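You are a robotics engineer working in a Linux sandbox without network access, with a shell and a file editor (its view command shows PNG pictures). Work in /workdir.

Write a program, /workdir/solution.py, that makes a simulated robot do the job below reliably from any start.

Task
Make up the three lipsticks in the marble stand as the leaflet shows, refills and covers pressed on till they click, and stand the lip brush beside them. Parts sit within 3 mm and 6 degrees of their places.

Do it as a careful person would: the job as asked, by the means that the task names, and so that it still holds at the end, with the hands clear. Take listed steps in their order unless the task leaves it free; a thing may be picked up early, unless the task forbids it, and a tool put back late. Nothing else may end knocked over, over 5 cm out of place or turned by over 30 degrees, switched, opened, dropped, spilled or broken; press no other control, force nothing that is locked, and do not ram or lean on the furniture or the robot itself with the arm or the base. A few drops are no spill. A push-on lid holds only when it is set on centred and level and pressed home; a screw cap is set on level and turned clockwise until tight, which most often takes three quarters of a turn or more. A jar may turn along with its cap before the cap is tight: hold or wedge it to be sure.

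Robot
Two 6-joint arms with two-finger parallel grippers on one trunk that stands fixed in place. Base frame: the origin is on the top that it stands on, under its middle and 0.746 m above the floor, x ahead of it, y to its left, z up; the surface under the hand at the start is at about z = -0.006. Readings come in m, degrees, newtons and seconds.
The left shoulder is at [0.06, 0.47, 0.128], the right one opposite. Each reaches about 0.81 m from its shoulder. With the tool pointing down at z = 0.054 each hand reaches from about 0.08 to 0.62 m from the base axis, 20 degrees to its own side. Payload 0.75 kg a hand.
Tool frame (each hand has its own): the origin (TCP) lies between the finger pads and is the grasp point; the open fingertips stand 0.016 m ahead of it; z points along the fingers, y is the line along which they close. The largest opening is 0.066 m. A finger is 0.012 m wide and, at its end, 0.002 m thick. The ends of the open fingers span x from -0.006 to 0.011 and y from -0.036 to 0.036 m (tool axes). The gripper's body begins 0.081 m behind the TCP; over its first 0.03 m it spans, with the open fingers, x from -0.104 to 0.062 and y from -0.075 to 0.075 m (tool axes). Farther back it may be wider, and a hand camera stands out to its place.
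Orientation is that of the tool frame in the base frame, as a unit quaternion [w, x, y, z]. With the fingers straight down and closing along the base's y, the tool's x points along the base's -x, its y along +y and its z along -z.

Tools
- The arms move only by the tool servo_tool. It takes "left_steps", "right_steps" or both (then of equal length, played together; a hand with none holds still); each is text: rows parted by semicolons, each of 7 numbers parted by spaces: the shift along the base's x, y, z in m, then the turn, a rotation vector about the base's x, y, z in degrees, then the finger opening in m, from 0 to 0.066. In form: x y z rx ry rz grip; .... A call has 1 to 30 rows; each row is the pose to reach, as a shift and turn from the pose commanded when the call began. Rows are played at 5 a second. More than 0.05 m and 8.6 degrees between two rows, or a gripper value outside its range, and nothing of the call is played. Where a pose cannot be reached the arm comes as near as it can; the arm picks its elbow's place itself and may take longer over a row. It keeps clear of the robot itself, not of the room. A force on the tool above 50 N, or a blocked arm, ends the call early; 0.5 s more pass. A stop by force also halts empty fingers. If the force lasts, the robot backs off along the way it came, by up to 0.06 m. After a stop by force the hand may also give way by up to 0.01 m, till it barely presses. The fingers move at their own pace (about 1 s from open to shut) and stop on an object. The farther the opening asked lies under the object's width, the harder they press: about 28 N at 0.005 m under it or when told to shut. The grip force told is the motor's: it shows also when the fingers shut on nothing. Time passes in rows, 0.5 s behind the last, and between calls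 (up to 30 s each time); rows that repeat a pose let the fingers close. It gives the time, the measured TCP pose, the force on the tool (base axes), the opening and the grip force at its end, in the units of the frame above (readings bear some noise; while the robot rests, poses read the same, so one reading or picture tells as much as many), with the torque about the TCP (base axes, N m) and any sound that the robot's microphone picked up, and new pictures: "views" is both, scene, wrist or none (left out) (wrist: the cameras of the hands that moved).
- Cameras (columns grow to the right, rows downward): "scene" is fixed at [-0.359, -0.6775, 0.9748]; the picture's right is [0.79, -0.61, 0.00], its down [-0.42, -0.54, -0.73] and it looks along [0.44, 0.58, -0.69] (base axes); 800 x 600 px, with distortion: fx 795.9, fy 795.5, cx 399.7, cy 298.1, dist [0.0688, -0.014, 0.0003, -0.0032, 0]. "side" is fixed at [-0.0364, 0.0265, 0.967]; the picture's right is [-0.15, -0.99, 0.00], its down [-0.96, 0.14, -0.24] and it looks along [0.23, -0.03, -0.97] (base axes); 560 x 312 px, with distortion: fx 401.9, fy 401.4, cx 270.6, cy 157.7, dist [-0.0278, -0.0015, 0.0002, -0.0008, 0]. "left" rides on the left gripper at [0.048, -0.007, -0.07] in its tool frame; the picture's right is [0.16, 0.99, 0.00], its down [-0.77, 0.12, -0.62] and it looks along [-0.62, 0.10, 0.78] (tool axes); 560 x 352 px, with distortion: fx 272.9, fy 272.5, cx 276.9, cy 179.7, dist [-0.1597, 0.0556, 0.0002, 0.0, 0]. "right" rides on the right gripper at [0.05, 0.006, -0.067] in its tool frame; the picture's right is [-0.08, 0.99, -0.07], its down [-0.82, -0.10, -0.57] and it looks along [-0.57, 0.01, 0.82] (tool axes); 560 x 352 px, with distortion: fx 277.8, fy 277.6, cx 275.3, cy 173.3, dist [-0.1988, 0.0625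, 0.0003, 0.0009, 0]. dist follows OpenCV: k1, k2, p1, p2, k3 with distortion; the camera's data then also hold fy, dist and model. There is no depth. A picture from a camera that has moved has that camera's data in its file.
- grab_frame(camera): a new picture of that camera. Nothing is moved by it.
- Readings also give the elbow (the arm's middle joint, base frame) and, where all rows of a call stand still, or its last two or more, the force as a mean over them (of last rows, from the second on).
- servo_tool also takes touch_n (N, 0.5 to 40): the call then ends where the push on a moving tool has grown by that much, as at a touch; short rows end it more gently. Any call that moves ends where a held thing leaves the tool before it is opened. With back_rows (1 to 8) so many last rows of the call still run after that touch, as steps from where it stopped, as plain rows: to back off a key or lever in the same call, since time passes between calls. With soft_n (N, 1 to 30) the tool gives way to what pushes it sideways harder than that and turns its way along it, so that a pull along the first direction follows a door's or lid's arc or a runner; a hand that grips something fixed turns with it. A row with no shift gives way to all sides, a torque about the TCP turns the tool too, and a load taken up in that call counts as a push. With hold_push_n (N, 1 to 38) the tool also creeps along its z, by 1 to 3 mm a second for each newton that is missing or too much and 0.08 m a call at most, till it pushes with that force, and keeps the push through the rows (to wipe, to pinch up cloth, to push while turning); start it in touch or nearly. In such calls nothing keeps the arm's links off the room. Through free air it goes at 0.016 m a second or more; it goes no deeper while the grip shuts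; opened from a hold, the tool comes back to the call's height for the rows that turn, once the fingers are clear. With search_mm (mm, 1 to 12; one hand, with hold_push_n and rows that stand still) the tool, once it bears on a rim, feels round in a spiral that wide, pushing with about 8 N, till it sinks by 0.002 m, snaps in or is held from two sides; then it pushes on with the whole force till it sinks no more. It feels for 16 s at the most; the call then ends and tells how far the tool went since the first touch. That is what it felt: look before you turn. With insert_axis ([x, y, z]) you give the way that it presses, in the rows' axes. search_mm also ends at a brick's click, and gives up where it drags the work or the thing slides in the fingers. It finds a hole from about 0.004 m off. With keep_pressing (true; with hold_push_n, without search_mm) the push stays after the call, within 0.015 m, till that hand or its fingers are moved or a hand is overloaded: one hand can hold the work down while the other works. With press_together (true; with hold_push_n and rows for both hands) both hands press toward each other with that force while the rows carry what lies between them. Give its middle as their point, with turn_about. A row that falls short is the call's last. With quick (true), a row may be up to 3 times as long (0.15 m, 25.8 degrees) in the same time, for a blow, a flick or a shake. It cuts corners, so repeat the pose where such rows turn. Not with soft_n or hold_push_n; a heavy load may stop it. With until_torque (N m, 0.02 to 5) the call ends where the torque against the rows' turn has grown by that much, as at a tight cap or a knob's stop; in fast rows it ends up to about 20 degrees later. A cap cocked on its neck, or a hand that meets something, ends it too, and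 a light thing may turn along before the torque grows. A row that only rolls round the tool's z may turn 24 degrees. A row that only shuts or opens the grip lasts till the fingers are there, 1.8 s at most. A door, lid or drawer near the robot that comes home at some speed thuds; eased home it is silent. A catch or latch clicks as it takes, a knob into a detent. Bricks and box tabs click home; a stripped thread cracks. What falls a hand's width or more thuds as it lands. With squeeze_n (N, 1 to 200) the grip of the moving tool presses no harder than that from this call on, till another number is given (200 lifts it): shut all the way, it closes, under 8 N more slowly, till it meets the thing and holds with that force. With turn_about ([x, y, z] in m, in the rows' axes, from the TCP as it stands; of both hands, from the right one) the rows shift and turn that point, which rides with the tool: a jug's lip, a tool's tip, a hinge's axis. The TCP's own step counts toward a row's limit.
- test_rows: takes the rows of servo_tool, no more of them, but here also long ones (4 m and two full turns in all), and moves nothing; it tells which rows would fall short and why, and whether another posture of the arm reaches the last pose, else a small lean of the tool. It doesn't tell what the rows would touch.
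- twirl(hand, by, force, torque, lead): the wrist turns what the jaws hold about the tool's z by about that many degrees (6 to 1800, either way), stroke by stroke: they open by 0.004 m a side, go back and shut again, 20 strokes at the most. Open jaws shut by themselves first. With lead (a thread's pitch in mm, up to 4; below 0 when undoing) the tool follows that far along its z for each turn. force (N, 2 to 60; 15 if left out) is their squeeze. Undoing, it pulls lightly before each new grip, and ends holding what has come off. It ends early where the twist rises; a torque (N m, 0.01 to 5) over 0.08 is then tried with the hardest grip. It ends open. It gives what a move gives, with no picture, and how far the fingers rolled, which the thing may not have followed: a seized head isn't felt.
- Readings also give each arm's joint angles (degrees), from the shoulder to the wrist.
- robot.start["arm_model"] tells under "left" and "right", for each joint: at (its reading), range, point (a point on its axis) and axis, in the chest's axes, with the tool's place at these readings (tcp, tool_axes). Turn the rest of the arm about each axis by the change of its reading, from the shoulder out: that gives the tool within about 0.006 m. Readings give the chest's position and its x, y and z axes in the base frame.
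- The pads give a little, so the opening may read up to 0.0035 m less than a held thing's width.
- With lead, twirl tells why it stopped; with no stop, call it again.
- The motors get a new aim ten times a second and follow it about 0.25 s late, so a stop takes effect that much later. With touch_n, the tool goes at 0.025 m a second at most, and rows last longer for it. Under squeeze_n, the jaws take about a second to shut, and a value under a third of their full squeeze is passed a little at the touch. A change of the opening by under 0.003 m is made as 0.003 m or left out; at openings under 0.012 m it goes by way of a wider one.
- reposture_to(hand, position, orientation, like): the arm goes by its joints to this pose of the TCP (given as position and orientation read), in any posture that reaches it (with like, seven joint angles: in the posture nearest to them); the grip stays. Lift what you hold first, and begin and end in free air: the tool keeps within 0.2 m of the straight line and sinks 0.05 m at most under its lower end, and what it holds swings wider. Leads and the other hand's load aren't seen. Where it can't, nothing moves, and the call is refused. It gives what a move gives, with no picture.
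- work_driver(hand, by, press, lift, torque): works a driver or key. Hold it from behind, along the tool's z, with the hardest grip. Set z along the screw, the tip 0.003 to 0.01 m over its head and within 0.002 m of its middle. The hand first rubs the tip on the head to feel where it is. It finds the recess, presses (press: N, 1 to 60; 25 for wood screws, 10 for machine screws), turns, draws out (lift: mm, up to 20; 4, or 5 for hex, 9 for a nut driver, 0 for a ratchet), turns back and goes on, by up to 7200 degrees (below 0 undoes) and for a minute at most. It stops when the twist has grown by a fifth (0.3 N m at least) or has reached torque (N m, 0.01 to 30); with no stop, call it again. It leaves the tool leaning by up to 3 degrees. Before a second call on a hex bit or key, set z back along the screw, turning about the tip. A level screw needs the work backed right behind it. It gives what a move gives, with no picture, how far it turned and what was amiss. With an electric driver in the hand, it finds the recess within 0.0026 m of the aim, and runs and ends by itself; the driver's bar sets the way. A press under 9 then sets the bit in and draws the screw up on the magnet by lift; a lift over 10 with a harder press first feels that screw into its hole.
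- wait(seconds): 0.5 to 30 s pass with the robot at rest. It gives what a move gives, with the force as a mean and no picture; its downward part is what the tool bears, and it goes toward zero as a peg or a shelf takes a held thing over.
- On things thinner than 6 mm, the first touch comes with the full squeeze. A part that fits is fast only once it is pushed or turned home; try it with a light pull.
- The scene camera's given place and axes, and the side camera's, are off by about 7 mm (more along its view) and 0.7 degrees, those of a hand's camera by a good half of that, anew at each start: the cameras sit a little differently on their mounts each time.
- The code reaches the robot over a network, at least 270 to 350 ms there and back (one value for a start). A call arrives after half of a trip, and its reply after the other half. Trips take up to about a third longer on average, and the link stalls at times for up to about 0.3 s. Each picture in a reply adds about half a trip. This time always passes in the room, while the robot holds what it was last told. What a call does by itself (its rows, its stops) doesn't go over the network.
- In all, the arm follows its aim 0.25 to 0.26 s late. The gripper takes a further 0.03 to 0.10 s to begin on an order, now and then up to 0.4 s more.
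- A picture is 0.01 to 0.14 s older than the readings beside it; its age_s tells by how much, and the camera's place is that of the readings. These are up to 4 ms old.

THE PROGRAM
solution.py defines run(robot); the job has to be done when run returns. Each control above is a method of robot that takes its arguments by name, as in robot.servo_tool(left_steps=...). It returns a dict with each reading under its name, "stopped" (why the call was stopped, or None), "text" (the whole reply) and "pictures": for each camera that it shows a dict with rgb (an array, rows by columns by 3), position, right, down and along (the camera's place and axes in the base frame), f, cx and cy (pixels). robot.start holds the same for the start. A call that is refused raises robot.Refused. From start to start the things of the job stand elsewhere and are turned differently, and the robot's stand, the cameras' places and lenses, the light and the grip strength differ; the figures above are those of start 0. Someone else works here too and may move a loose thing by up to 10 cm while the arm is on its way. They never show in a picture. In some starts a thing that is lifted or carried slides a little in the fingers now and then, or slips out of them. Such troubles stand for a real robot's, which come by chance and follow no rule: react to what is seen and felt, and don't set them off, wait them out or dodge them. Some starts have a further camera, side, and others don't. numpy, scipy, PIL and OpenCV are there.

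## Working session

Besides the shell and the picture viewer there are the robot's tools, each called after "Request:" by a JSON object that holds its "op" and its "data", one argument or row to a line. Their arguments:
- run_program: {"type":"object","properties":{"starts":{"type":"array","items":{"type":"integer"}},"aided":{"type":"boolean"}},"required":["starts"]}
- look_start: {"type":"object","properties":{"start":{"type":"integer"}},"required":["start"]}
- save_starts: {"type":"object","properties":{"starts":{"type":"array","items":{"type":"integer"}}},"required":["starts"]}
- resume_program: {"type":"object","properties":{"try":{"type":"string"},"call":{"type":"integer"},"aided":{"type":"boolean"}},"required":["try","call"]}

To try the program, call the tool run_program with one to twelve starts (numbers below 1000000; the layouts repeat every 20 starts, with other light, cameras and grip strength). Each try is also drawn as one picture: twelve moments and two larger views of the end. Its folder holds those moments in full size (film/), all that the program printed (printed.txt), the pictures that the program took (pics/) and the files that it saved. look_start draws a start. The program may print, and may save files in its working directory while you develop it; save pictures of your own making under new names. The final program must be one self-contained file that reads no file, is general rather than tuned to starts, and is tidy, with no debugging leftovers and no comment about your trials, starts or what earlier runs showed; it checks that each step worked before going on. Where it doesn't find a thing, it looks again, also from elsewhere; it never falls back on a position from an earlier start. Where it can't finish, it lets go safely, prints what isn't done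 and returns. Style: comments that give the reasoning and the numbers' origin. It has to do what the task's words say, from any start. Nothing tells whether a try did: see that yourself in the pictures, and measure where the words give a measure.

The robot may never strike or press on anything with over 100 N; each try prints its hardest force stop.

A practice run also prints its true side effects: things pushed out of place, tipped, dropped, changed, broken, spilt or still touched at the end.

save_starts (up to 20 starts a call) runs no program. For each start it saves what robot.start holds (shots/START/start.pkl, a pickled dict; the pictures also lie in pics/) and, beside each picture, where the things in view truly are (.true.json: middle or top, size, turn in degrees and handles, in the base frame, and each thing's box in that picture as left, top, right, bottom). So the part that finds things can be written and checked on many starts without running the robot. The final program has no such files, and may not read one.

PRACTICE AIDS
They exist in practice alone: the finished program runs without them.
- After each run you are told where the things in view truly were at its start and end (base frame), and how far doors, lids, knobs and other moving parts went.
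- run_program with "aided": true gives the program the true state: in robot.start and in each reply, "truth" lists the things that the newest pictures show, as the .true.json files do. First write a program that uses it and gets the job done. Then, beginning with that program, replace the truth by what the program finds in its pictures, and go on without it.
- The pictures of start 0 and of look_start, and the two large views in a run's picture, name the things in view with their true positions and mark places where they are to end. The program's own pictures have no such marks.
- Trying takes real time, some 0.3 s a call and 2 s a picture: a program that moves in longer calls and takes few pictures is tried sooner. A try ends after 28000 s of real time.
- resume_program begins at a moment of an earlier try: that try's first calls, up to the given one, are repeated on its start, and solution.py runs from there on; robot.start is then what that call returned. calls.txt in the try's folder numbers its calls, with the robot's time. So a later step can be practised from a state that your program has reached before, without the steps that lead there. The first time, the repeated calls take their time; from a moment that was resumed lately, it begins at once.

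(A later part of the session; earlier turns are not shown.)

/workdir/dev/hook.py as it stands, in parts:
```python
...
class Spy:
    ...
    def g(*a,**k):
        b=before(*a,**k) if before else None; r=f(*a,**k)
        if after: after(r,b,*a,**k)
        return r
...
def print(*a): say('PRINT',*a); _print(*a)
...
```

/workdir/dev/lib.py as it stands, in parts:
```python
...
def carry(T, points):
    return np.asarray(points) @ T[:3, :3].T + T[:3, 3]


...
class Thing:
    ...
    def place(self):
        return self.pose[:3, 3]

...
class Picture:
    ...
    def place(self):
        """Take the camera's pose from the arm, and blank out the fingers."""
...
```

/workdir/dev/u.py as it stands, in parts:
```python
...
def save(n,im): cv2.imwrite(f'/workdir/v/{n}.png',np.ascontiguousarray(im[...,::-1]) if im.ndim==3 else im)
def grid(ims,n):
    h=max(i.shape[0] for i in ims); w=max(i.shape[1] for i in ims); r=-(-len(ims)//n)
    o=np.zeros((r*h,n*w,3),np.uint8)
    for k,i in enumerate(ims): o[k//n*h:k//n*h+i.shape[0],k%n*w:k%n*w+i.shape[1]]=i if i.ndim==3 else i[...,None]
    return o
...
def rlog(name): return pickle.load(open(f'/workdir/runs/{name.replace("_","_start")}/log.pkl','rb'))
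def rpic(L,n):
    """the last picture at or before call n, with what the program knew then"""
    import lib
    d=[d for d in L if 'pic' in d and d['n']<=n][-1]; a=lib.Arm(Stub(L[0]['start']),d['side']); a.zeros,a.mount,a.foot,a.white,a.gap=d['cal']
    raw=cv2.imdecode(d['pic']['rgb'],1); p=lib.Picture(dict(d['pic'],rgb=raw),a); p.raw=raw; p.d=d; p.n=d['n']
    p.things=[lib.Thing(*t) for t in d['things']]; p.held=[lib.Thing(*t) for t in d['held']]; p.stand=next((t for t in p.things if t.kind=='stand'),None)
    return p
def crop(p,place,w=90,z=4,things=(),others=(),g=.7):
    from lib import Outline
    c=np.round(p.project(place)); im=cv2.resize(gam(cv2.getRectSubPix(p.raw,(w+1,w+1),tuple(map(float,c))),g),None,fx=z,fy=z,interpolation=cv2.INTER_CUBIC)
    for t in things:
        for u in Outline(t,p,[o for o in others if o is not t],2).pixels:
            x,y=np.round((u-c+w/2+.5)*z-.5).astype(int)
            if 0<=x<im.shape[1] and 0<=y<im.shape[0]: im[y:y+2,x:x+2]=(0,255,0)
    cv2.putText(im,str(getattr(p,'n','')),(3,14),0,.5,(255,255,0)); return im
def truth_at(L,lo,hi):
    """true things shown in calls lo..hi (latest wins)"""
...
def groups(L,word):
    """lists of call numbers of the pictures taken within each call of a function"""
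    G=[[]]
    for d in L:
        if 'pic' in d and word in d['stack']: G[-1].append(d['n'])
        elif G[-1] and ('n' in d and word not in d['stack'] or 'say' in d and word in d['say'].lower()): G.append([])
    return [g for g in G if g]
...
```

```bash
cd /workdir/dev && cat u.py && ls ../runs/013_start10 ../runs/013_start10/film | head -50
```

```text
import json,pickle,numpy as np,cv2
from scipy.spatial.transform import Rotation as Ro
def load(s):
    d=pickle.load(open(f'/workdir/shots/{s}/start.pkl','rb'))
    T={}
    for c in d['pictures']:
        for t in json.load(open(f'/workdir/shots/{s}/pics/000_{c}.true.json'))['things']:
            T[(t['name'],tuple(t['centre']))]=t
    return d,list(T.values())
def proj(p,X):
    R=np.array([p['right'],p['down'],p['along']]); Y=(np.asarray(X)-p['position'])@R.T
    x=Y[...,0]/Y[...,2]; y=Y[...,1]/Y[...,2]; r2=x*x+y*y; k1,k2,p1,p2,k3=p['dist']
    g=1+k1*r2+k2*r2*r2
    xd=x*g+2*p1*x*y+p2*(r2+2*x*x); yd=y*g+p1*(r2+2*y*y)+2*p2*x*y
    return np.stack([p['f']*xd+p['cx'],p['fy']*yd+p['cy']],-1)
def save(n,im): cv2.imwrite(f'/workdir/v/{n}.png',np.ascontiguousarray(im[...,::-1]) if im.ndim==3 else im)
def grid(ims,n):
    h=max(i.shape[0] for i in ims); w=max(i.shape[1] for i in ims); r=-(-len(ims)//n)
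    o=np.zeros((r*h,n*w,3),np.uint8)
    for k,i in enumerate(ims): o[k//n*h:k//n*h+i.shape[0],k%n*w:k%n*w+i.shape[1]]=i if i.ndim==3 else i[...,None]
    return o
def logs(s,run='007'): return pickle.load(open(f'/workdir/runs/{run}_start{s}/log.pkl','rb'))
def tagged(L,word): return [(d,h,p) for d in L if word in d['tag'] for h,p in d['pictures'].items()]
def gam(im,g=.6): return (255*(np.clip(im,0,255)/255.)**g).astype(np.uint8)
np.set_printoptions(suppress=True,linewidth=200,precision=4)
DATA=(5,0,1,2,3,7,8,12,14,17)
class Stub:
    def __init__(s,st): s.start=st
def draw(p,things,z=1,others=(),box=None,g=1):
    from lib import Outline
    im=cv2.resize(gam(p.rgb,g),None,fx=z,fy=z,interpolation=cv2.INTER_CUBIC)
    cs,_=cv2.findContours(cv2.resize(1-p.clear,None,fx=z,fy=z),cv2.RETR_LIST,1); cv2.drawContours(im,cs,-1,(255,0,255))
    for t in things:
        for u in Outline(t,p,[o for o in others if o is not t],2).pixels: cv2.circle(im,tuple(int(round((v+.5)*z-.5)) for v in u),int(z>2),(0,255,0),-1)
    if box is not None:
        c=(p.project(box[0])+.5)*z-.5; im=cv2.getRectSubPix(im,(box[1],box[1]),tuple(float(round(v)) for v in c))
    return im
def world(s):
    """calibrated arms, stand and all hand pictures of data run s"""
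    import lib
    L=logs(s); cal,S,size=pickle.load(open(f'/tmp/cal{s}.pkl','rb')); arms={h:lib.Arm(Stub(L[0]),h) for h in cal}; P=[]
    for h,a in arms.items(): a.zeros,a.mount,a.foot=cal[h]
    for d in L:
        for h,p in d['pictures'].items():
            if h in arms: arms[h].gap=d[h+'_finger_gap']; P.append(lib.Picture(p,arms[h])); P[-1].tag=d['tag']; P[-1].raw=p['rgb']
    S=lib.Thing('stand',S,size)
    for a in arms.values(): a.white=np.median([lib.marble_colour(S,p) for p in P if p.tag=='cal '+a.side],0)
    return arms,S,P
def true_room(s):
    import lib
    from lib import Thing,pose,rot_z,rot_y,rot_x,DEG
    d,T=load(s); room=lib.Room(Stub(d)); get=lambda n:[t for t in T if t['name'].endswith(n)]
    st=get('stand')[0]; size=st['size'][0]/.17; room.table=st['foot_top_z'][0]; room.unknown_height=.06
    blk=lambda k,t:Thing(k,pose([*t['centre'][:2],t['foot_top_z'][1]],rot_z(t['yaw']*DEG)),size)
    room.stand=blk('stand',st); room.rack=blk('rack',get('rack')[0]) if get('rack') else None; lf=get('leaflet')[0]
    room.leaflet=Thing('leaflet',pose([*lf['centre'][:2],room.table],rot_z(lf['yaw']*DEG))@pose([0,-.0965,0],rot_x(62*DEG))@pose([0,.1525,0]))
    room.loose=[Thing(k,pose(t['centre'],rot_z(t['yaw']*DEG)@rot_y(t['tilt']*DEG)),size) for k in('case','refill','cover','brush') for t in get(k)]
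    for a in room.arms: a.joints=lib.TUCKED.copy()
    return room
def rlog(name): return pickle.load(open(f'/workdir/runs/{name.replace("_","_start")}/log.pkl','rb'))
def rpic(L,n):
    """the last picture at or before call n, with what the program knew then"""
    import lib
    d=[d for d in L if 'pic' in d and d['n']<=n][-1]; a=lib.Arm(Stub(L[0]['start']),d['side']); a.zeros,a.mount,a.foot,a.white,a.gap=d['cal']
    raw=cv2.imdecode(d['pic']['rgb'],1); p=lib.Picture(dict(d['pic'],rgb=raw),a); p.raw=raw; p.d=d; p.n=d['n']
    p.things=[lib.Thing(*t) for t in d['things']]; p.held=[lib.Thing(*t) for t in d['held']]; p.stand=next((t for t in p.things if t.kind=='stand'),None)
    return p
def crop(p,place,w=90,z=4,things=(),others=(),g=.7):
    from lib import Outline
    c=np.round(p.project(place)); im=cv2.resize(gam(cv2.getRectSubPix(p.raw,(w+1,w+1),tuple(map(float,c))),g),None,fx=z,fy=z,interpolation=cv2.INTER_CUBIC)
    for t in things:
        for u in Outline(t,p,[o for o in others if o is not t],2).pixels:
            x,y=np.round((u-c+w/2+.5)*z-.5).astype(int)
            if 0<=x<im.shape[1] and 0<=y<im.shape[0]: im[y:y+2,x:x+2]=(0,255,0)
    cv2.putText(im,str(getattr(p,'n','')),(3,14),0,.5,(255,255,0)); return im
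def truth_at(L,lo,hi):
    """true things shown in calls lo..hi (latest wins)"""
    T=[]
    for d in L:
        if lo<=d.get('n',-1)<=hi:
            for t in d['reply'].get('truth') or []:
                single=not t['name'].endswith(('case','refill','cover'))
                T=[o for o in T if not(o['name']==t['name'] and (single or np.linalg.norm(np.subtract(o['centre'],t['centre']))<.008))]+[t]
    return T
def groups(L,word):
    """lists of call numbers of the pictures taken within each call of a function"""
    G=[[]]
    for d in L:
        if 'pic' in d and word in d['stack']: G[-1].append(d['n'])
        elif G[-1] and ('n' in d and word not in d['stack'] or 'say' in d and word in d['say'].lower()): G.append([])
    return [g for g in G if g]
def true_in(p,kind,near,T=None):
    """true part nearest to a place, carried into the program's frame by way of the stand"""
    import lib
    from lib import pose,rot_z,rot_y,DEG
    T=T or p.d['reply']['truth']; st=[t for t in T if t['name'].endswith('stand')][0]
    M=p.stand.pose@np.linalg.inv(pose([*st['centre'][:2],st['foot_top_z'][1]],rot_z(st['yaw']*DEG)))
    c=[lib.Thing(kind,M@pose(t['centre'],rot_z(t['yaw']*DEG)@rot_y(t['tilt']*DEG*(t['tilt']>10))),p.stand.size) for t in T if t['name'].endswith(kind)]
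    return min(c,key=lambda t:np.linalg.norm(t.place-near))
def upright_crop(p,t,z=4.5,half=(22,62),things=()):
    import lib
    a,b=p.project(t.point([[0,0,-.05],[0,0,.05]])); d=(b-a)/100; c=p.project(t.place); e=np.array([-d[1],d[0]])
    xs,ys=np.arange(-half[0],half[0],1/z),np.arange(half[1],-half[1],-1/z)
    px=c+xs[None,:,None]*e+ys[:,None,None]*d
    im=gam(cv2.remap(p.raw,px.astype(np.float32),None,cv2.INTER_CUBIC),.6)
    for th in things:
        for u in lib.Outline(th,p,(),2).pixels:
            x,y=((u-c)@e/(d@d)+half[0])*z,(half[1]-(u-c)@d/(d@d))*z; cv2.circle(im,(int(x),int(y)),1,(0,255,0),-1)
    cv2.putText(im,str(p.n),(3,14),0,.5,(255,255,0)); return im
../runs/013_start10:
calls.txt
film
film.png
log.pkl
pics
printed.txt
say.txt
solution.py

../runs/013_start10/film:
00_0s.png
01_58s.png
02_134s.png
03_221s.png
04_383s.png
05_587s.png
06_914s.png
07_1130s.png
08_1391s.png
09_1720s.png
10_2230s.png
11_2661s.png
```

```bash
cd /workdir && cat src/30_shapes.py src/35_measures.py src/52_parts.py
```

```text
# ---------------------------------------------------------------------------
# Shapes. A thing is a few square or round solids, with marks on them: points
# along its edges, and points on its faces that tell their paint.
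# ---------------------------------------------------------------------------

# A round side makes an edge only where it turns away from the eye.
ROUND, SHARP, LACQUER, WAX, GOLD, BLACK = range(6)


class Shape:
    """Built in mm, kept in m. A mark is a row of: place, direction, the outward
    normals of the two faces that meet there, and its sort."""

    def __init__(self, spacing):
        self.spacing = spacing
        self.solids = []
        self.marks = np.zeros((0, 13))

    @property
    def radius(self):
        return max(length(abs(middle) + half) for middle, half, _ in self.solids)

    def _add(self, places, direction, face_a, face_b, sort):
        columns = np.broadcast_arrays(places * MM, direction, face_a, face_b)
        self.marks = np.r_[self.marks, np.c_[np.hstack(columns), np.full(len(places), sort)]]
        return self

    def line(self, a, b, face_a=UP, face_b=UP, sort=SHARP):
        a, b = np.array(a, float), np.array(b, float)
        count = max(1, round(length(b - a) / self.spacing / (1 if sort <= SHARP else 2)))
        shares = (np.arange(count) + 1)[:, None] / (count + 1)
        return self._add(a + (b - a) * shares, unit(b - a), face_a, face_b, sort)

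    def square(self, half_x, half_y, z, facing, x=0, y=0, drawn=False):
        """A level rim. `facing` is 1 or -1 on a top or bottom and 0 for a band
        round the sides; a `drawn` one lies within the top or bottom."""
        corners = np.array([[1, 1, 0], [-1, 1, 0], [-1, -1, 0], [1, -1, 0]]) * [half_x, half_y, 0]
        for a, b in zip(corners, np.roll(corners, -1, 0)):
            side = unit(a + b)
            self.line(a + [x, y, z], b + [x, y, z],
                      facing * UP if drawn else side, facing * UP if facing else side)
        return self

    def circle(self, radius, z, facing, x=0, drawn=False):
        sides = spokes(max(8, round(2 * np.pi * radius / self.spacing)))
        return self._add(sides * radius + [x, 0, z], np.cross(UP, sides),
                         facing * UP if drawn else sides, facing * UP if facing else sides, SHARP)

    def solid(self, half_x, half_y, low, high, is_round=False):
        self.solids.append((UP * (low + high) / 2 * MM,
                            np.array([half_x, half_y, (high - low) / 2]) * MM, is_round))
        return self

    def block(self, half_x, half_y, low, high, paint=None):
        for sx, sy in itertools.product((-1, 1), repeat=2):
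            self.line([sx * half_x, sy * half_y, low], [sx * half_x, sy * half_y, high],
                      np.array([sx, 0, 0]), np.array([0, sy, 0]))
        for side, share in itertools.product(spokes(4), (-0.6, 0, 0.6)) if paint else ():
            foot = (side + share * np.cross(UP, side)) * half_x
            self.line(foot + low * UP, foot + high * UP, side, side, paint)
        return self.solid(half_x, half_y, low, high)

    def end(self, half, z, facing, paint):
        spread = np.array([-0.6, 0, 0.6]) * half
        return self._add(lattice(spread, spread, [z]), UP, facing * UP, facing * UP, paint)

    def rod(self, low_radius, high_radius, low, high, paint=None):
        half_step = rot_z(np.pi / 24)
        for number, side in enumerate(spokes(24)):
            ends = side * low_radius + low * UP, side * high_radius + high * UP
            self.line(*ends, half_step @ side, half_step.T @ side, ROUND)
            if paint and number % 4 == 0:
                self.line(*ends, side, side, paint)
        for share in (0.25, 0.75) if low_radius != high_radius else (0.5,):
            radius, z = low_radius + share * (high_radius - low_radius), low + share * (high - low)
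            half = min(share, 1 - share) * (high - low)
            self.solid(radius, radius, z - half, z + half, is_round=True)
        return self


def spokes(count):
    angles = np.arange(count) * 2 * np.pi / count
    return np.c_[np.cos(angles), np.sin(angles), np.zeros(count)]


class Thing:
    """A shape at a pose. `size` is this set's factor on the nominal measures."""

    def __init__(self, kind, T, size=1.0, colour=None):
        self.kind, self.pose, self.size, self.colour = kind, T, size, colour
        self.shape = SHAPES[kind]
        # How well its last fit matched the pictures: by the edges alone, and with the paints.
        self.edge_match = self.match = 0.0
        self.shade = np.ones(3)

    def __str__(self):
        return f"{self.colour} {self.kind}" if self.colour else self.kind

    @property
    def place(self):
        return self.pose[:3, 3]

    @property
    def skin(self):
        return self.point(self.shape.marks[:, :3])

    def at(self, T):
        return Thing(self.kind, T, self.size, self.colour)

    def point(self, nominal):
        return carry(self.pose, np.asarray(nominal) * self.size)

    def nominal(self, points):
        return (points - self.place) @ self.pose[:3, :3] / self.size

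    def distance(self, points):
        """How far each point is from the surface; negative inside."""
        local = self.nominal(points)
        nearest = np.inf
        for middle, half, is_round in self.shape.solids:
            beyond = abs(local - middle) - half
            if is_round:
                beyond = np.stack([length(local[..., :2]) - half[0], beyond[..., 2]], -1)
            nearest = np.minimum(
                nearest, length(np.maximum(beyond, 0)) + np.minimum(beyond.max(-1), 0))
        return nearest * self.size

    def overlaps(self, other):
        return other.distance(np.r_[self.skin, [self.place]]).min() < -4 * MM

    def hides(self, eye, points, swell=-0.4 * MM):
        """Which points it hides from the eye. It is shrunk a little so that it
        does not hide its own marks."""
        start = self.nominal(eye)
        rays = self.nominal(points) - start + 1e-12
        hidden = np.zeros(len(points), bool)
        for middle, half, is_round in self.shape.solids:
            a, b = (middle - half - swell - start) / rays, (middle + half + swell - start) / rays
            enter = np.maximum(np.minimum(a, b).max(1), 0)
            leave = np.minimum(np.maximum(a, b).min(1), 1)
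            hit = enter < leave
            if is_round:
                closest = np.clip(-(rays[:, :2] @ start[:2]) / length(rays[:, :2]) ** 2, enter, leave)
                hit &= length(start[:2] + rays[:, :2] * closest[:, None]) < half[0] + swell
            hidden |= hit
        return hidden

    def marks_seen_from(self, eye, others=()):
        """Nominal places, directions in the room and sorts of the marks in sight."""
        marks = self.shape.marks
        sight, sorts = unit(self.nominal(eye) - marks[:, :3]), marks[:, 12]
        a, b = (sight * marks[:, 6:9]).sum(1), (sight * marks[:, 9:12]).sum(1)
        # Paint seen at a grazing angle is blurred into what lies beside it.
        marks = marks[np.select([sorts == ROUND, sorts == SHARP],
                                [a * b < 0, np.maximum(a, b) > 0], a > 0.3)]
        for thing in (self, *others):
            marks = marks[~thing.hides(eye, self.point(marks[:, :3]))]
        return marks[:, :3], marks[:, 3:6] @ self.pose[:3, :3].T, marks[:, 12].astype(int)


# ---------------------------------------------------------------------------
# The set's design, in mm, measured in calibrated close-ups. All of it grows by
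# one factor, which the stand tells. A part's origin is its middle and its z
# points up once it is in its place; a block's origin is the middle of its top.
# ---------------------------------------------------------------------------

STAND_HALF, STAND_HEIGHT = (85, 35), 30
POCKETS, BRUSH_HOLE = (-60, -18, 24), 62.5          # along the stand
RACK_HALF, RACK_HEIGHT = (88, 24), 20
RACK_HOLES, RACK_DEPTH = (-66, -22, 22, 66), 16
BOARD = 6                                           # the boards' thickness
COUNTS = {"case": 3, "refill": 3, "cover": 3, "brush": 1}
HALF_LENGTH = {"case": 19.5, "refill": 27.5, "cover": 26, "brush": 53.5}
# A seated part's middle above the stand's top, and how far it has gone past the rim that takes it.
SEAT_HEIGHT = {"case": 3.5, "refill": 33.3, "cover": 40, "brush": 31.5}
SEAT_DEPTH = {"case": 16, "refill": 17.2, "cover": 9, "brush": 22}


def stand_shape():
    shape = Shape(5).block(*STAND_HALF, -STAND_HEIGHT, 0).square(*STAND_HALF, 0, 1)
    for x in POCKETS:
        shape.square(13.2, 13.2, 0, 1, x=x, drawn=True)
    return shape.circle(5.6, 0, 1, x=BRUSH_HOLE, drawn=True)


def rack_shape():
    shape = Shape(5).block(*RACK_HALF, -RACK_HEIGHT, 0).square(*RACK_HALF, 0, 1)
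    for x in RACK_HOLES:
        shape.circle(6.5, 0, 1, x=x, drawn=True)
    return shape


# The leaflet is an A3 sheet that leans back. Measured from its middle: the three
# covers in its view from above, and the three refills in its third step.
LEAFLET_HALF, LEAFLET_SLOPE = (210, 150), 62 * DEG
DRAWN_COVERS = ((75.5, -84), (109.5, -84), (143.5, -84))
DRAWN_REFILLS = ((21.5, 71), (41, 67.5), (60, 64))


def leaflet_shape():
    shape = Shape(8).solid(*LEAFLET_HALF, -100, 0).square(*LEAFLET_HALF, 0, 1, drawn=True)
    for x, y in DRAWN_COVERS:
        shape.square(11, 11, 0, 1, x, y, drawn=True)
    return shape.square(69, 29, 0, 1, 124, -84, drawn=True)


SHAPES = {
    "leaflet": leaflet_shape(),
    "stand": stand_shape(),
    "rack": rack_shape(),
    # The room behind the leaflet's top edge is unknown, so it counts as a wall.
    "wall": Shape(20).solid(600, 100, 0, 700),
    # The camera pole at the robot's middle, the space that it leans back through, and an arm's foot.
    "pole": Shape(20).rod(55, 55, 0, 75).solid(30, 30, 75, 600, is_round=True),
    "mast": Shape(20).solid(120, 80, 0, 700),
    "foot": Shape(20).block(115, 110, 0, 150).square(115, 110, 0, -1),
    # A lacquered body under a gold collar with a round bore.
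    "case": (Shape(2.5).block(11.8, 11.8, -19.5, 10.7, LACQUER).end(11.8, -19.5, -1, LACQUER)
             .square(11.8, 11.8, -19.5, -1).square(11.8, 11.8, 10.7, 1)
             .block(9, 9, 10.7, 19.5, GOLD).square(9, 9, 10.7, 0).square(9, 9, 19.5, 1)
             .circle(7.3, 19.5, 1, drawn=True)),
    # A lacquered cap with a gold band round its mouth.
    "cover": (Shape(2.5).block(12, 12, -23, 26, LACQUER).end(12, 26, 1, LACQUER).square(12, 12, 26, 1)
              .block(12, 12, -26, -23, GOLD).square(12, 12, -23, 0).square(12, 12, -26, -1)
              .square(10, 10, -26, -1, drawn=True).end(10, -26, -1, BLACK)),
    # A gold stem, a sleeve in the wax's shade, a gold ring and the wax.
    "refill": (Shape(2).rod(5.8, 5.8, -27.5, -10.3, GOLD).circle(5.8, -27.5, -1)
               .rod(7.4, 7.4, -10.3, 7.5, WAX).circle(7.4, -10.3, -1)
               .solid(7.4, 7.4, 7.5, 9.4, is_round=True).circle(7.4, 7.5, 0).circle(7.4, 9.4, 1)
               .circle(5.9, 9.4, 0).rod(5.9, 5.9, 9.4, 21, WAX)
               .solid(4.5, 4.5, 21, 26, is_round=True).end(4, 26, 1, WAX)),
    # A black handle that thins toward both ends, a gold ferrule and the bristles.
    "brush": (Shape(2.5).rod(4, 4, -53.5, -33, BLACK).circle(4, -53.5, -1).rod(4, 5.8, -33, -19, BLACK)
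              .rod(5.8, 5.8, -19, 15, BLACK).rod(5.8, 4, 15, 23, BLACK).circle(4, 23, 0)
              .rod(3.9, 2.8, 23, 42, GOLD).circle(2.8, 42, 0).rod(2.8, 1.8, 42, 53.5)),
}

# A finger's cross-sections, as the other hand's camera shows them (tool axes, mm):
# z, x from and to, y from and to (beyond half the opening).
FINGER_SECTIONS = np.array([[15.5, -1, 9, 0, 1.5], [-33, -20, 22, 3.5, 23], [-52, -27, 27, 5, 26],
                            [-80, -24, 24, 6, 26]])
FINGER = np.concatenate([lattice(s[1:3], s[3:5], s[:1]) for s in FINGER_SECTIONS]) * MM
PINCH = np.array([4, 0, 13]) * MM   # the fingers toe in, so they hold at their very tips


def finger_balls():
    """A finger's surface as balls (x, y, z, radius) that swell toward its root."""
    balls = []
    for z in (15.5, 11, 6, 0, -7, -15, -24, -33, -43, -52, -66, -80):
        x0, x1, y0, y1 = (np.interp(-z, -FINGER_SECTIONS[:, 0], c) for c in FINGER_SECTIONS.T[1:])
        balls.append(lattice(np.linspace(x0, x1, 3 if z > -10 else 5), [y0, y1], [z], [(15.5 - z) / 25]))
    return np.concatenate(balls) * MM


FINGER_BALLS = finger_balls()
# The fingers' rail, the housing that stands out opposite the camera, and the wrist.
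BODY_BALLS = np.r_[lattice([-11, 7], np.linspace(-62, 62, 6), [-95], [24]),
                   lattice([-92, -52], [-10, 10], [-107, -128], [22]),
                   lattice([0], [0], [-130, -165, -200], [45])] * MM


# ---------------------------------------------------------------------------
# Finding the small parts: seeds where the pictures agree on a paint or on sharp
# detail, then a search through the ways in which a part can rest there.
# ---------------------------------------------------------------------------

# The seed of a refill is in its coloured end, that of the brush in its handle (mm).
SEED_HEIGHT = {"refill": 9, "brush": -15}


def resting_ways(kind):
    """Axes of a part that stands, leans on a board's edge, lies or is upside down."""
    ways = {"case": ((0, 90, 15), (15, 360, 20), (90, 360, 15), (180, 90, 15)),
            "cover": ((0, 90, 15), (90, 360, 10), (180, 90, 15)),
            "refill": ((0, 1, 1), (90, 360, 10)),
            "brush": ((0, 1, 1), (90, 360, 6))}[kind]
    return [rot_z(yaw * DEG) @ rot_y(tilt * DEG)
            for tilt, period, step in ways for yaw in range(0, period, step)]


def edge_cues(rgb, count=8):
    """Sureness of an edge at each pixel, for `count` directions across it."""
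    down, right = np.gradient(rgb, axis=(0, 1))
    brightness = cv2.blur(length(rgb), (9, 9))
    return np.array([sureness(edge_contrast(c * right + s * down, c * down - s * right, brightness))
                     for c, s, _ in spokes(2 * count)[:count].astype(np.float32)])


class Patch:
    """What a picture shows round a place, at about 1.2 mm to a pixel, as cues:
    eight directions of edges and the four paints."""
    HALF = 64

    def __init__(self, picture, place):
        self.picture, self.middle = picture, picture.project(place)
        self.zoom = 1.2 * MM * picture.focal[0] / length(place - picture.eye)
        span = np.arange(-self.HALF, self.HALF + 1)
        pixels = self.middle + self.zoom * np.stack(np.meshgrid(span, span), -1)
        rgb = picture.colours(pixels)
        # Edges are widened to bridge the search's steps. Less than the usual share
        # of a cue counts against a pose; what is out of sight counts for nothing.
        edges = [cv2.GaussianBlur(cv2.dilate(cue, None), (0, 0), 0.8) for cue in edge_cues(rgb)]
        self.cues = (np.r_[edges, paint_likeness(rgb / picture.white)] - 0.3) * picture.shows(pixels)

    def _index(self, points):
        column, row = np.rint((self.picture.project(points) - self.middle) / self.zoom).astype(int).T
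        return row * self.cues.shape[2] + column

    def support(self, thing, shifts, others):
        """The mean cue under the thing's marks, for each shift of it."""
        nominal, directions, sorts = thing.marks_seen_from(self.picture.eye, others)
        points = thing.point(nominal)
        along = self.picture.project(points + MM * directions) - self.picture.project(points)
        across = np.rint(heading(along.T) / np.pi * 8).astype(int) + 4
        cue = np.where(sorts <= SHARP, across % 8, 8 + sorts - LACQUER)
        start = cue * self.cues[0].size + self.cues[0].size // 2 + self._index(points)
        moves = self._index(thing.place + shifts) - self._index(thing.place)
        return self.cues.take(start + moves[:, None], mode="clip").sum(1) / (len(points) + 5)


def views_of(place, pictures, others, most=7):
    """The nearest pictures that show a place from above."""
    around = place + spokes(4) * 12 * MM
    good = [p for p in pictures if p.shows(p.project(around)).all() and unit(p.eye - place)[2] > 0.35
            and not any(other.hides(p.eye, around).all() for other in others)]
    return sorted(good, key=lambda p: length(p.eye - place))[:most]


def floor_under(points, table, blocks):
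    """The height of the table, or of the stand's or rack's top, under each point."""
    floor = np.full(points.shape[:-1], table)
    for block in blocks:
        if block.kind in ("stand", "rack"):
            inside = points * [1, 1, 0] + UP * (block.place[2] - 5 * MM)
            floor = np.where(block.distance(inside) < -4 * MM, block.place[2], floor)
    return floor


def recognise(kinds, place, size, pictures, table, others):
    """The part of one of these kinds that fits best within 12 mm of a place."""
    pictures = views_of(place, pictures, others)
    if len(pictures) < 2:
        return None
    others = [other for other in others if other.distance(place) < 60 * MM]
    floor = floor_under(place, table, others)
    patches = [Patch(picture, place) for picture in pictures[:5]]
    level = np.arange(-12.5, 13, 2.5)
    shifts = lattice(level, level, [0, BOARD / 2, BOARD]) * MM
    found = []
    for kind in kinds:
        guesses = []
        for axes in resting_ways(kind):
            middle = place - axes[:, 2] * SEED_HEIGHT.get(kind, 0) * MM
            guess = Thing(kind, pose(middle, axes), size)
            guess.pose[2, 3] += floor - guess.skin[:, 2].min()
            support = sum(patch.support(guess, shifts, others) for patch in patches)
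            guesses.append((support.max(), guess.at(shifted(guess.pose, shifts[support.argmax()]))))
        guesses.sort(key=lambda guess: -guess[0])
        found += [fit(guess, pictures, doubt_of(1.5, 2, 4, 5), others) for _, guess in guesses[:6]]
    # A part neither floats nor sinks into anything.
    best = best_of(part for part in found
                   if -3 * MM < part.skin[:, 2].min() - floor < (BOARD + 4) * MM
                   and not any(part.overlaps(other) for other in others))
    return best and refit(best, pictures, others)


def refit(part, pictures, others):
    """The part fitted afresh. It is taken to rest flat unless leaning fits clearly better."""
    free = fit(part, pictures, doubt_of(1.5, 1.5, 5, 4), others)
    up = free.pose[2, :3]
    if abs(up[2]) < 0.7 and part.kind in ("refill", "brush"):
        face = unit(up * [1, 1, 0])
    else:
        face = np.sign(up) * (abs(up) == abs(up).max())
    righted = nudged(free.pose, np.r_[0, 0, 0, np.cross(free.pose[:3, :3] @ face, UP)])
    flat = fit(part.at(righted), pictures, doubt_of(1, 1, 0, 3), others)
    return flat if flat.match > free.match - 0.03 else free


def seeds(pictures, table, blocks):
    """(kinds, place) for each spot above the table at which the pictures agree."""
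    # Cue, its height in mm, the kinds it points to, blur in cells, how many at most.
    # A standing white case takes on the table's tint; its collar's detail gives it away.
    searches = ((0, 14, ("case", "cover"), 2, 8), (1, 8, ("refill",), 1.5, 4), (1, 38, ("refill",), 1, 1),
                (2, 6, ("brush",), 1.5, 2), (3, 39, ("case",), 1, 5))
    xs, ys = np.arange(0, 0.6, 3 * MM), np.arange(-0.42, 0.42, 3 * MM)
    ground = lattice(xs, ys, [0])
    ground[:, 2] = floor_under(ground, table, blocks)
    votes, voters = np.zeros((2, len(searches), len(ground)))
    for picture in pictures:
        cues = seed_cues(picture, blocks)
        for row, (cue, height, *_) in enumerate(searches):
            points = ground + UP * height * MM
            pixels = picture.project(points)
            seen = picture.shows(pixels) & (unit(picture.eye - points)[:, 2] > 0.45)
            for block in blocks:
                seen[seen] = ~block.hides(picture.eye, points[seen], 2 * MM)
            votes[row, seen] += sample(cues[cue], pixels[seen], cv2.BORDER_REPLICATE)
            voters[row] += seen
    found = []
    for (_, _, kinds, blur, most), share in zip(searches, votes / np.maximum(voters + 0.5, 3)):
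        share = gaussian_filter(share.reshape(len(xs), -1), blur)
        peaks = np.flatnonzero((share == maximum_filter(share, 15)) & (share > 0.25))
        found += [(kinds, ground[i] + UP * 12 * MM)
                  for i in sorted(peaks, key=lambda i: -share.flat[i])[:most]]
    return found


def seed_cues(picture, blocks):
    """Lacquer, wax, black and detail at each pixel, where nothing known explains them."""
    shades = picture.rgb / picture.white
    lacquer, wax, _, black = paint_likeness(shades)
    # Corners and rims have edges in all directions; wood stripes in only one.
    detail = 5 * np.min([cv2.GaussianBlur(cue, (0, 0), 5) for cue in edge_cues(picture.rgb, 4)], 0)
    cues = np.array([lacquer, wax, black * (1 - lacquer), np.minimum(detail, 1)], np.float32)
    for block in blocks:
        known = picture.covered_by(block.skin)
        cues[2:, known] = 0
        if block.kind in ("stand", "leaflet"):
            cues[0, known] *= whiteness(shades[known]) == 0
        elif block.kind != "rack":
            cues[:2, known] = 0
    return cues


def racked_parts(rack, pictures):
    """The refills and the brush that stand in the rack's holes."""
    parts = []
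    for x in RACK_HOLES:
        standing = [Thing(kind, pose(rack.point(np.array([x, 0, HALF_LENGTH[kind] - RACK_DEPTH]) * MM)),
                          rack.size) for kind in ("refill", "brush")]
        views = views_of(standing[0].place, pictures, ())
        parts.append(best_of(fit(part, views, doubt_of(1, 1, 2), [rack]) for part in standing))
    return [part for part in parts if part.match > GOOD_PART]


def find_parts(spots, pictures, size, table, known):
    """The loose parts that the pictures show at these seeds, the best match for each spot."""
    found = [recognise(kinds, place, size, pictures, table, known) for kinds, place in spots]
    parts = []
    for part in sorted(filter(None, found), key=lambda part: -part.match):
        if part.match > GOOD_PART and not any(part.overlaps(other) for other in parts):
            parts.append(part)
    return parts
```

```bash
cd /workdir/dev && export OMP_NUM_THREADS=1 OPENBLAS_NUM_THREADS=1 && cat > t36.py <<'E'
from u import *
import lib
L=rlog('013_10')
G=groups(L,'inspect'); print([g for g in G if 295<g[0]<312])
ims=[]
for n in (306,308,310,314):
    p=rpic(L,n); part=min([t for t in p.things if t.kind=='refill'],key=lambda t:np.linalg.norm(t.place[:2]-[.283,.214]))
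    ims.append(crop(p,part.place,160,3,[part]))
print(part.pose, p.d['table'])
for t in truth_at(L,300,330): print(t['name'],t['centre'],t['size'],t['yaw'],t['tilt'],t['foot_top_z'])
d=[d for d in L if d.get('n')==319][0]; print(d['tool'], lib.carry(d['tool'],lib.PINCH+[[0,.013,0],[0,-.013,0]]))
save('a',grid(ims,2))
E
python t36.py
```

```text
[[305, 307, 310]]
[[ 0.0004 -0.0752 -0.9972  0.28  ]
 [ 0.0058 -0.9972  0.0752  0.2143]
 [-1.     -0.0058  0.      0.0025]
 [ 0.      0.      0.      1.    ]] -0.005043046407245035
marble lipstick stand [0.227, 0.06, 0.011] [0.173, 0.071, 0.03] 58.0 0 [-0.004, 0.026]
lipstick case [0.195, 0.007, 0.03] [0.024, 0.024, 0.04] 148.0 0 [0.01, 0.049]
lipstick case [0.218, 0.043, 0.03] [0.024, 0.024, 0.04] -32.0 0 [0.01, 0.049]
lipstick case [0.24, 0.08, 0.03] [0.024, 0.024, 0.04] -122.0 0 [0.01, 0.049]
lip brush [0.388, -0.015, 0.054] [0.013, 0.013, 0.109] 58.0 0 [0.0, 0.108]
lipstick refill [0.283, 0.214, 0.003] [0.015, 0.015, 0.056] -95.0 90 [-0.008, 0.014]
lipstick cover [0.226, -0.136, 0.014] [0.024, 0.024, 0.053] -106.0 90 [0.002, 0.026]
lipstick refill [0.393, 0.074, 0.028] [0.015, 0.015, 0.056] -90.0 0 [0.0, 0.055]
lipstick cover [0.181, -0.096, 0.014] [0.024, 0.024, 0.053] 163.0 90 [0.002, 0.026]
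lipstick refill [0.366, 0.154, 0.003] [0.015, 0.015, 0.056] 4.0 90 [-0.004, 0.011]
lipstick cover [0.356, -0.074, 0.013] [0.024, 0.024, 0.053] 85.0 102 [-0.004, 0.031]
cover board [0.284, -0.111, -0.001] [0.077, 0.219, 0.006] 85.0 180 [-0.004, 0.002]
refill rack [0.391, 0.052, 0.006] [0.179, 0.049, 0.02] -93.0 0 [-0.004, 0.016]
lipstick leaflet [0.574, 0.012, 0.128] [0.42, 0.193, 0.265] -94.0 0 [-0.004, 0.261]
case board [0.33, 0.253, -0.001] [0.077, 0.219, 0.006] -101.0 0 [-0.004, 0.002]
[[-0.6294  0.1007  0.7705  0.2763]
 [ 0.0671  0.9949 -0.0752  0.2116]
 [-0.7742  0.0043 -0.6329  0.0181]
 [ 0.      0.      0.      1.    ]] [[0.2851 0.2238 0.0069]
 [0.2825 0.1979 0.0068]]
```

View /workdir/v/a.png

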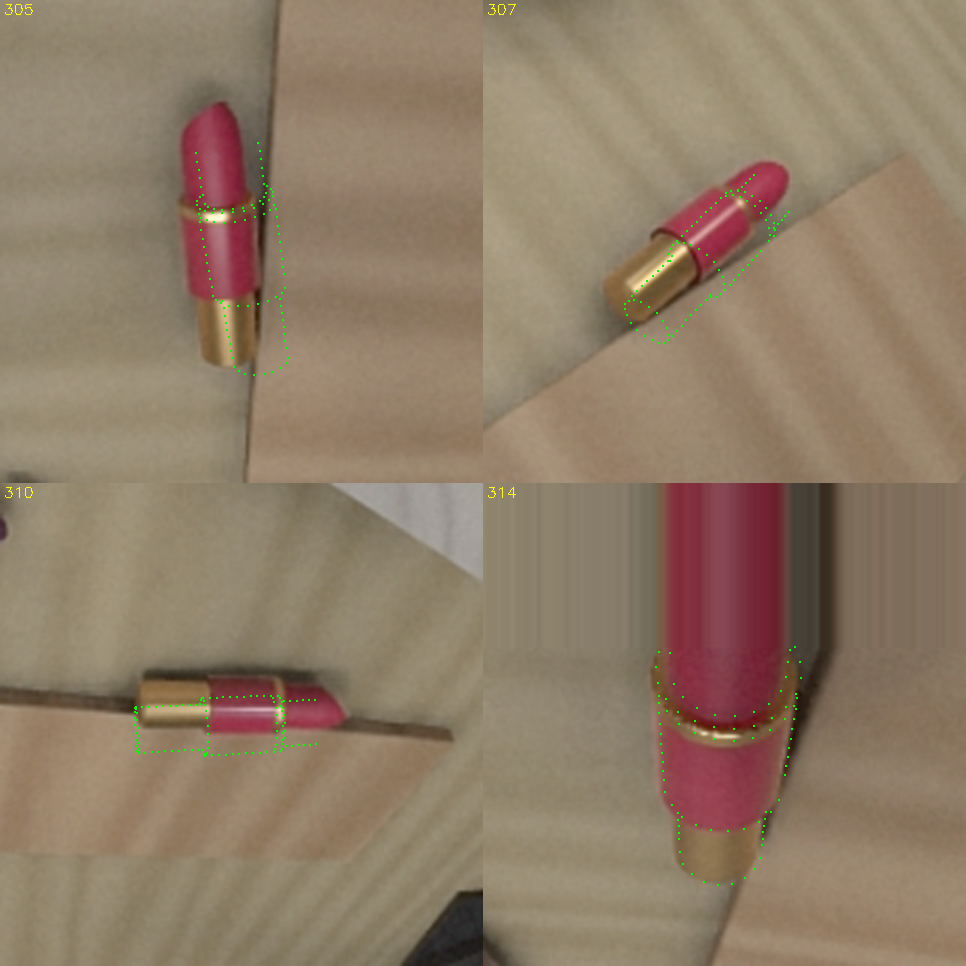

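```bash
cd /workdir && for s in 2 15 16 19; do echo == $s; grep -n -B5 -A1 "Setback" runs/013_start$s/say.txt | grep -v "sink" | cut -c1-170 | awk '/not home/{skip=1} {print}' | grep -B5 -A1 -E "not to be seen|has moved|no longer"; done
```

```text
== 2
28-[269 613s]  DONE True true [23.4 0.6 2.9] y-1 t0 stand [-0.3 -0.1 -0.2]
29-[278 640s] inspect refill [444.6 3.2 25.8] 0.75 [-0.4 -0.2 -0.7] lean 0 (0.46 0.21 0.27)
30-[288 668s] inspect refill [436.7 -41.4 25.1] 0.68 [0.3 0.4 0.3] lean 0 (0.69 0.04 0.30)
31-[296 687s] inspect refill [372.3 -30.9 1.3] None
32:[296 687s] PRINT Setback: a refill is not to be seen.
33-[343 794s] SURVEY stand 0.54 leaf 0.64 rack 0.55 re 0.78 re 0.72 br 0.70 co 0.66 re 0.65 co 0.63 co 0.62
== 15
109-[727 1544s] SOUND heard snap
110-[727 1544s]  press True gap 0.0 [0.0 0.0 0.0]F6 P[-0.2 0.2 -0.4]F16 P[-0.5 0.8 -0.4]F18 P[-1.2 1.1 -1.7]F19
111-[733 1558s] PLAN teal cover direct right c8.0 lean 20 70 w23
112-[736 1564s]  look 0.87 [0.8 0.9 -0.4 0.0 0.0 0.1]
113-[741 1575s]  gap 21.6 of 22.7
114:[746 1590s] PRINT Setback: the stand has moved.
115-[794 1696s] SURVEY stand 0.59 leaf 0.72 rack 0.66 br 0.77
== 16
89-[598 1358s] PLAN navy cover MOVE left c2.4 lean 8 0 w25
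90-[602 1370s]  look 0.59 [3.3 0.7 -0.3 0.0 -0.0 5.2]
91-[611 1389s]  gap 23.7 of 24.8
92-[629 1429s] inspect navy cover [241.8 177.0 12.9] 0.66 [0.5 0.1 0.9] lean 90 (-0.22 0.61 0.28)
93-[629 1429s] PLAN navy cover direct left c4.1 lean 40 50 w25
94:[634 1444s] PRINT Setback: the navy cover is no longer where it was.
95-[685 1565s] SURVEY stand 0.61 leaf 0.73 rack 0.66 br 0.86 co 0.73
== 19
94-[720 1681s]  DONE True true [-59.3 0.2 33.4] y-15 t0 stand [0.4 0.2 -0.1]
95-[731 1717s] inspect cover [329.0 -157.0 8.7] 0.77 [0.1 0.2 0.1] lean 90 (-0.47 -0.10 0.43)
96-[739 1736s] inspect cover [252.2 -174.1 9.1] 0.75 [0.1 -0.1 -0.3] lean 90 (-0.17 0.53 0.28)
97-[746 1752s] inspect cover [130.8 -109.4 7.0] 0.79 [0.2 0.1 -0.0] lean 98 (0.01 -0.01 0.95)
98-[746 1752s] PLAN white cover MOVE right c2.2 lean 11 10 w22
99:[750 1764s] PRINT Setback: the white cover is no longer where it was.
100-[799 1886s] SURVEY stand 0.62 leaf 0.73 rack 0.69 br 0.83 co 0.78 co 0.71 co 0.63
```

```bash
cd /workdir/dev && export OMP_NUM_THREADS=1 OPENBLAS_NUM_THREADS=1 && cat moves.py | head -30; for s in 2 15 16 19; do python moves.py 013_$s | cut -c1-200 | head -12; done
```

```text
import sys; from u import *
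from lib import *
np.set_printoptions(precision=0)
for run in sys.argv[1:]:
  L=rlog(run); known=[]; print('==',run)
  for d in [dict(n=0,reply=L[0]['start'],stack=[])]+[d for d in L if 'n' in d]:
    for t in d['reply'].get('truth') or []:
        c=np.array(t['centre']); same=[k for k in known if k['name']==t['name']]
        k=min(same,key=lambda k:length(k['c']-c)) if same else None
        single=not t['name'].endswith(('case','refill','cover'))
        if k is None or (not single and d['n']==0 and length(k['c']-c)>.003): known.append(dict(name=t['name'],c=c,yaw=t['yaw'],n=d['n'])); continue
        if single:
            if length(k['c']-c)>.006 and 'brush' not in t['name']: print(k['n'],'->',d['n'],t['name'],k['c']/MM,k['yaw'],'->',c/MM,t['yaw'],[x for x in d['stack'] if x not in('g','_pl','send','play','call','_pic')][-3:]); k.update(c=c,yaw=t['yaw'])
            k['n']=d['n']
== 013_2
== 013_15
723 -> 724 marble lipstick stand [235.  14.  10.] -131.0 -> [242.   2.  10.] -133.0 ['set_in', 'press_from_above', 'creep']
== 013_16
587 -> 588 marble lipstick stand [234.  17.  11.] 46.0 -> [231.  24.  11.] 46.0 ['set_in', 'press_from_above', 'set_fingers']
== 013_19
```

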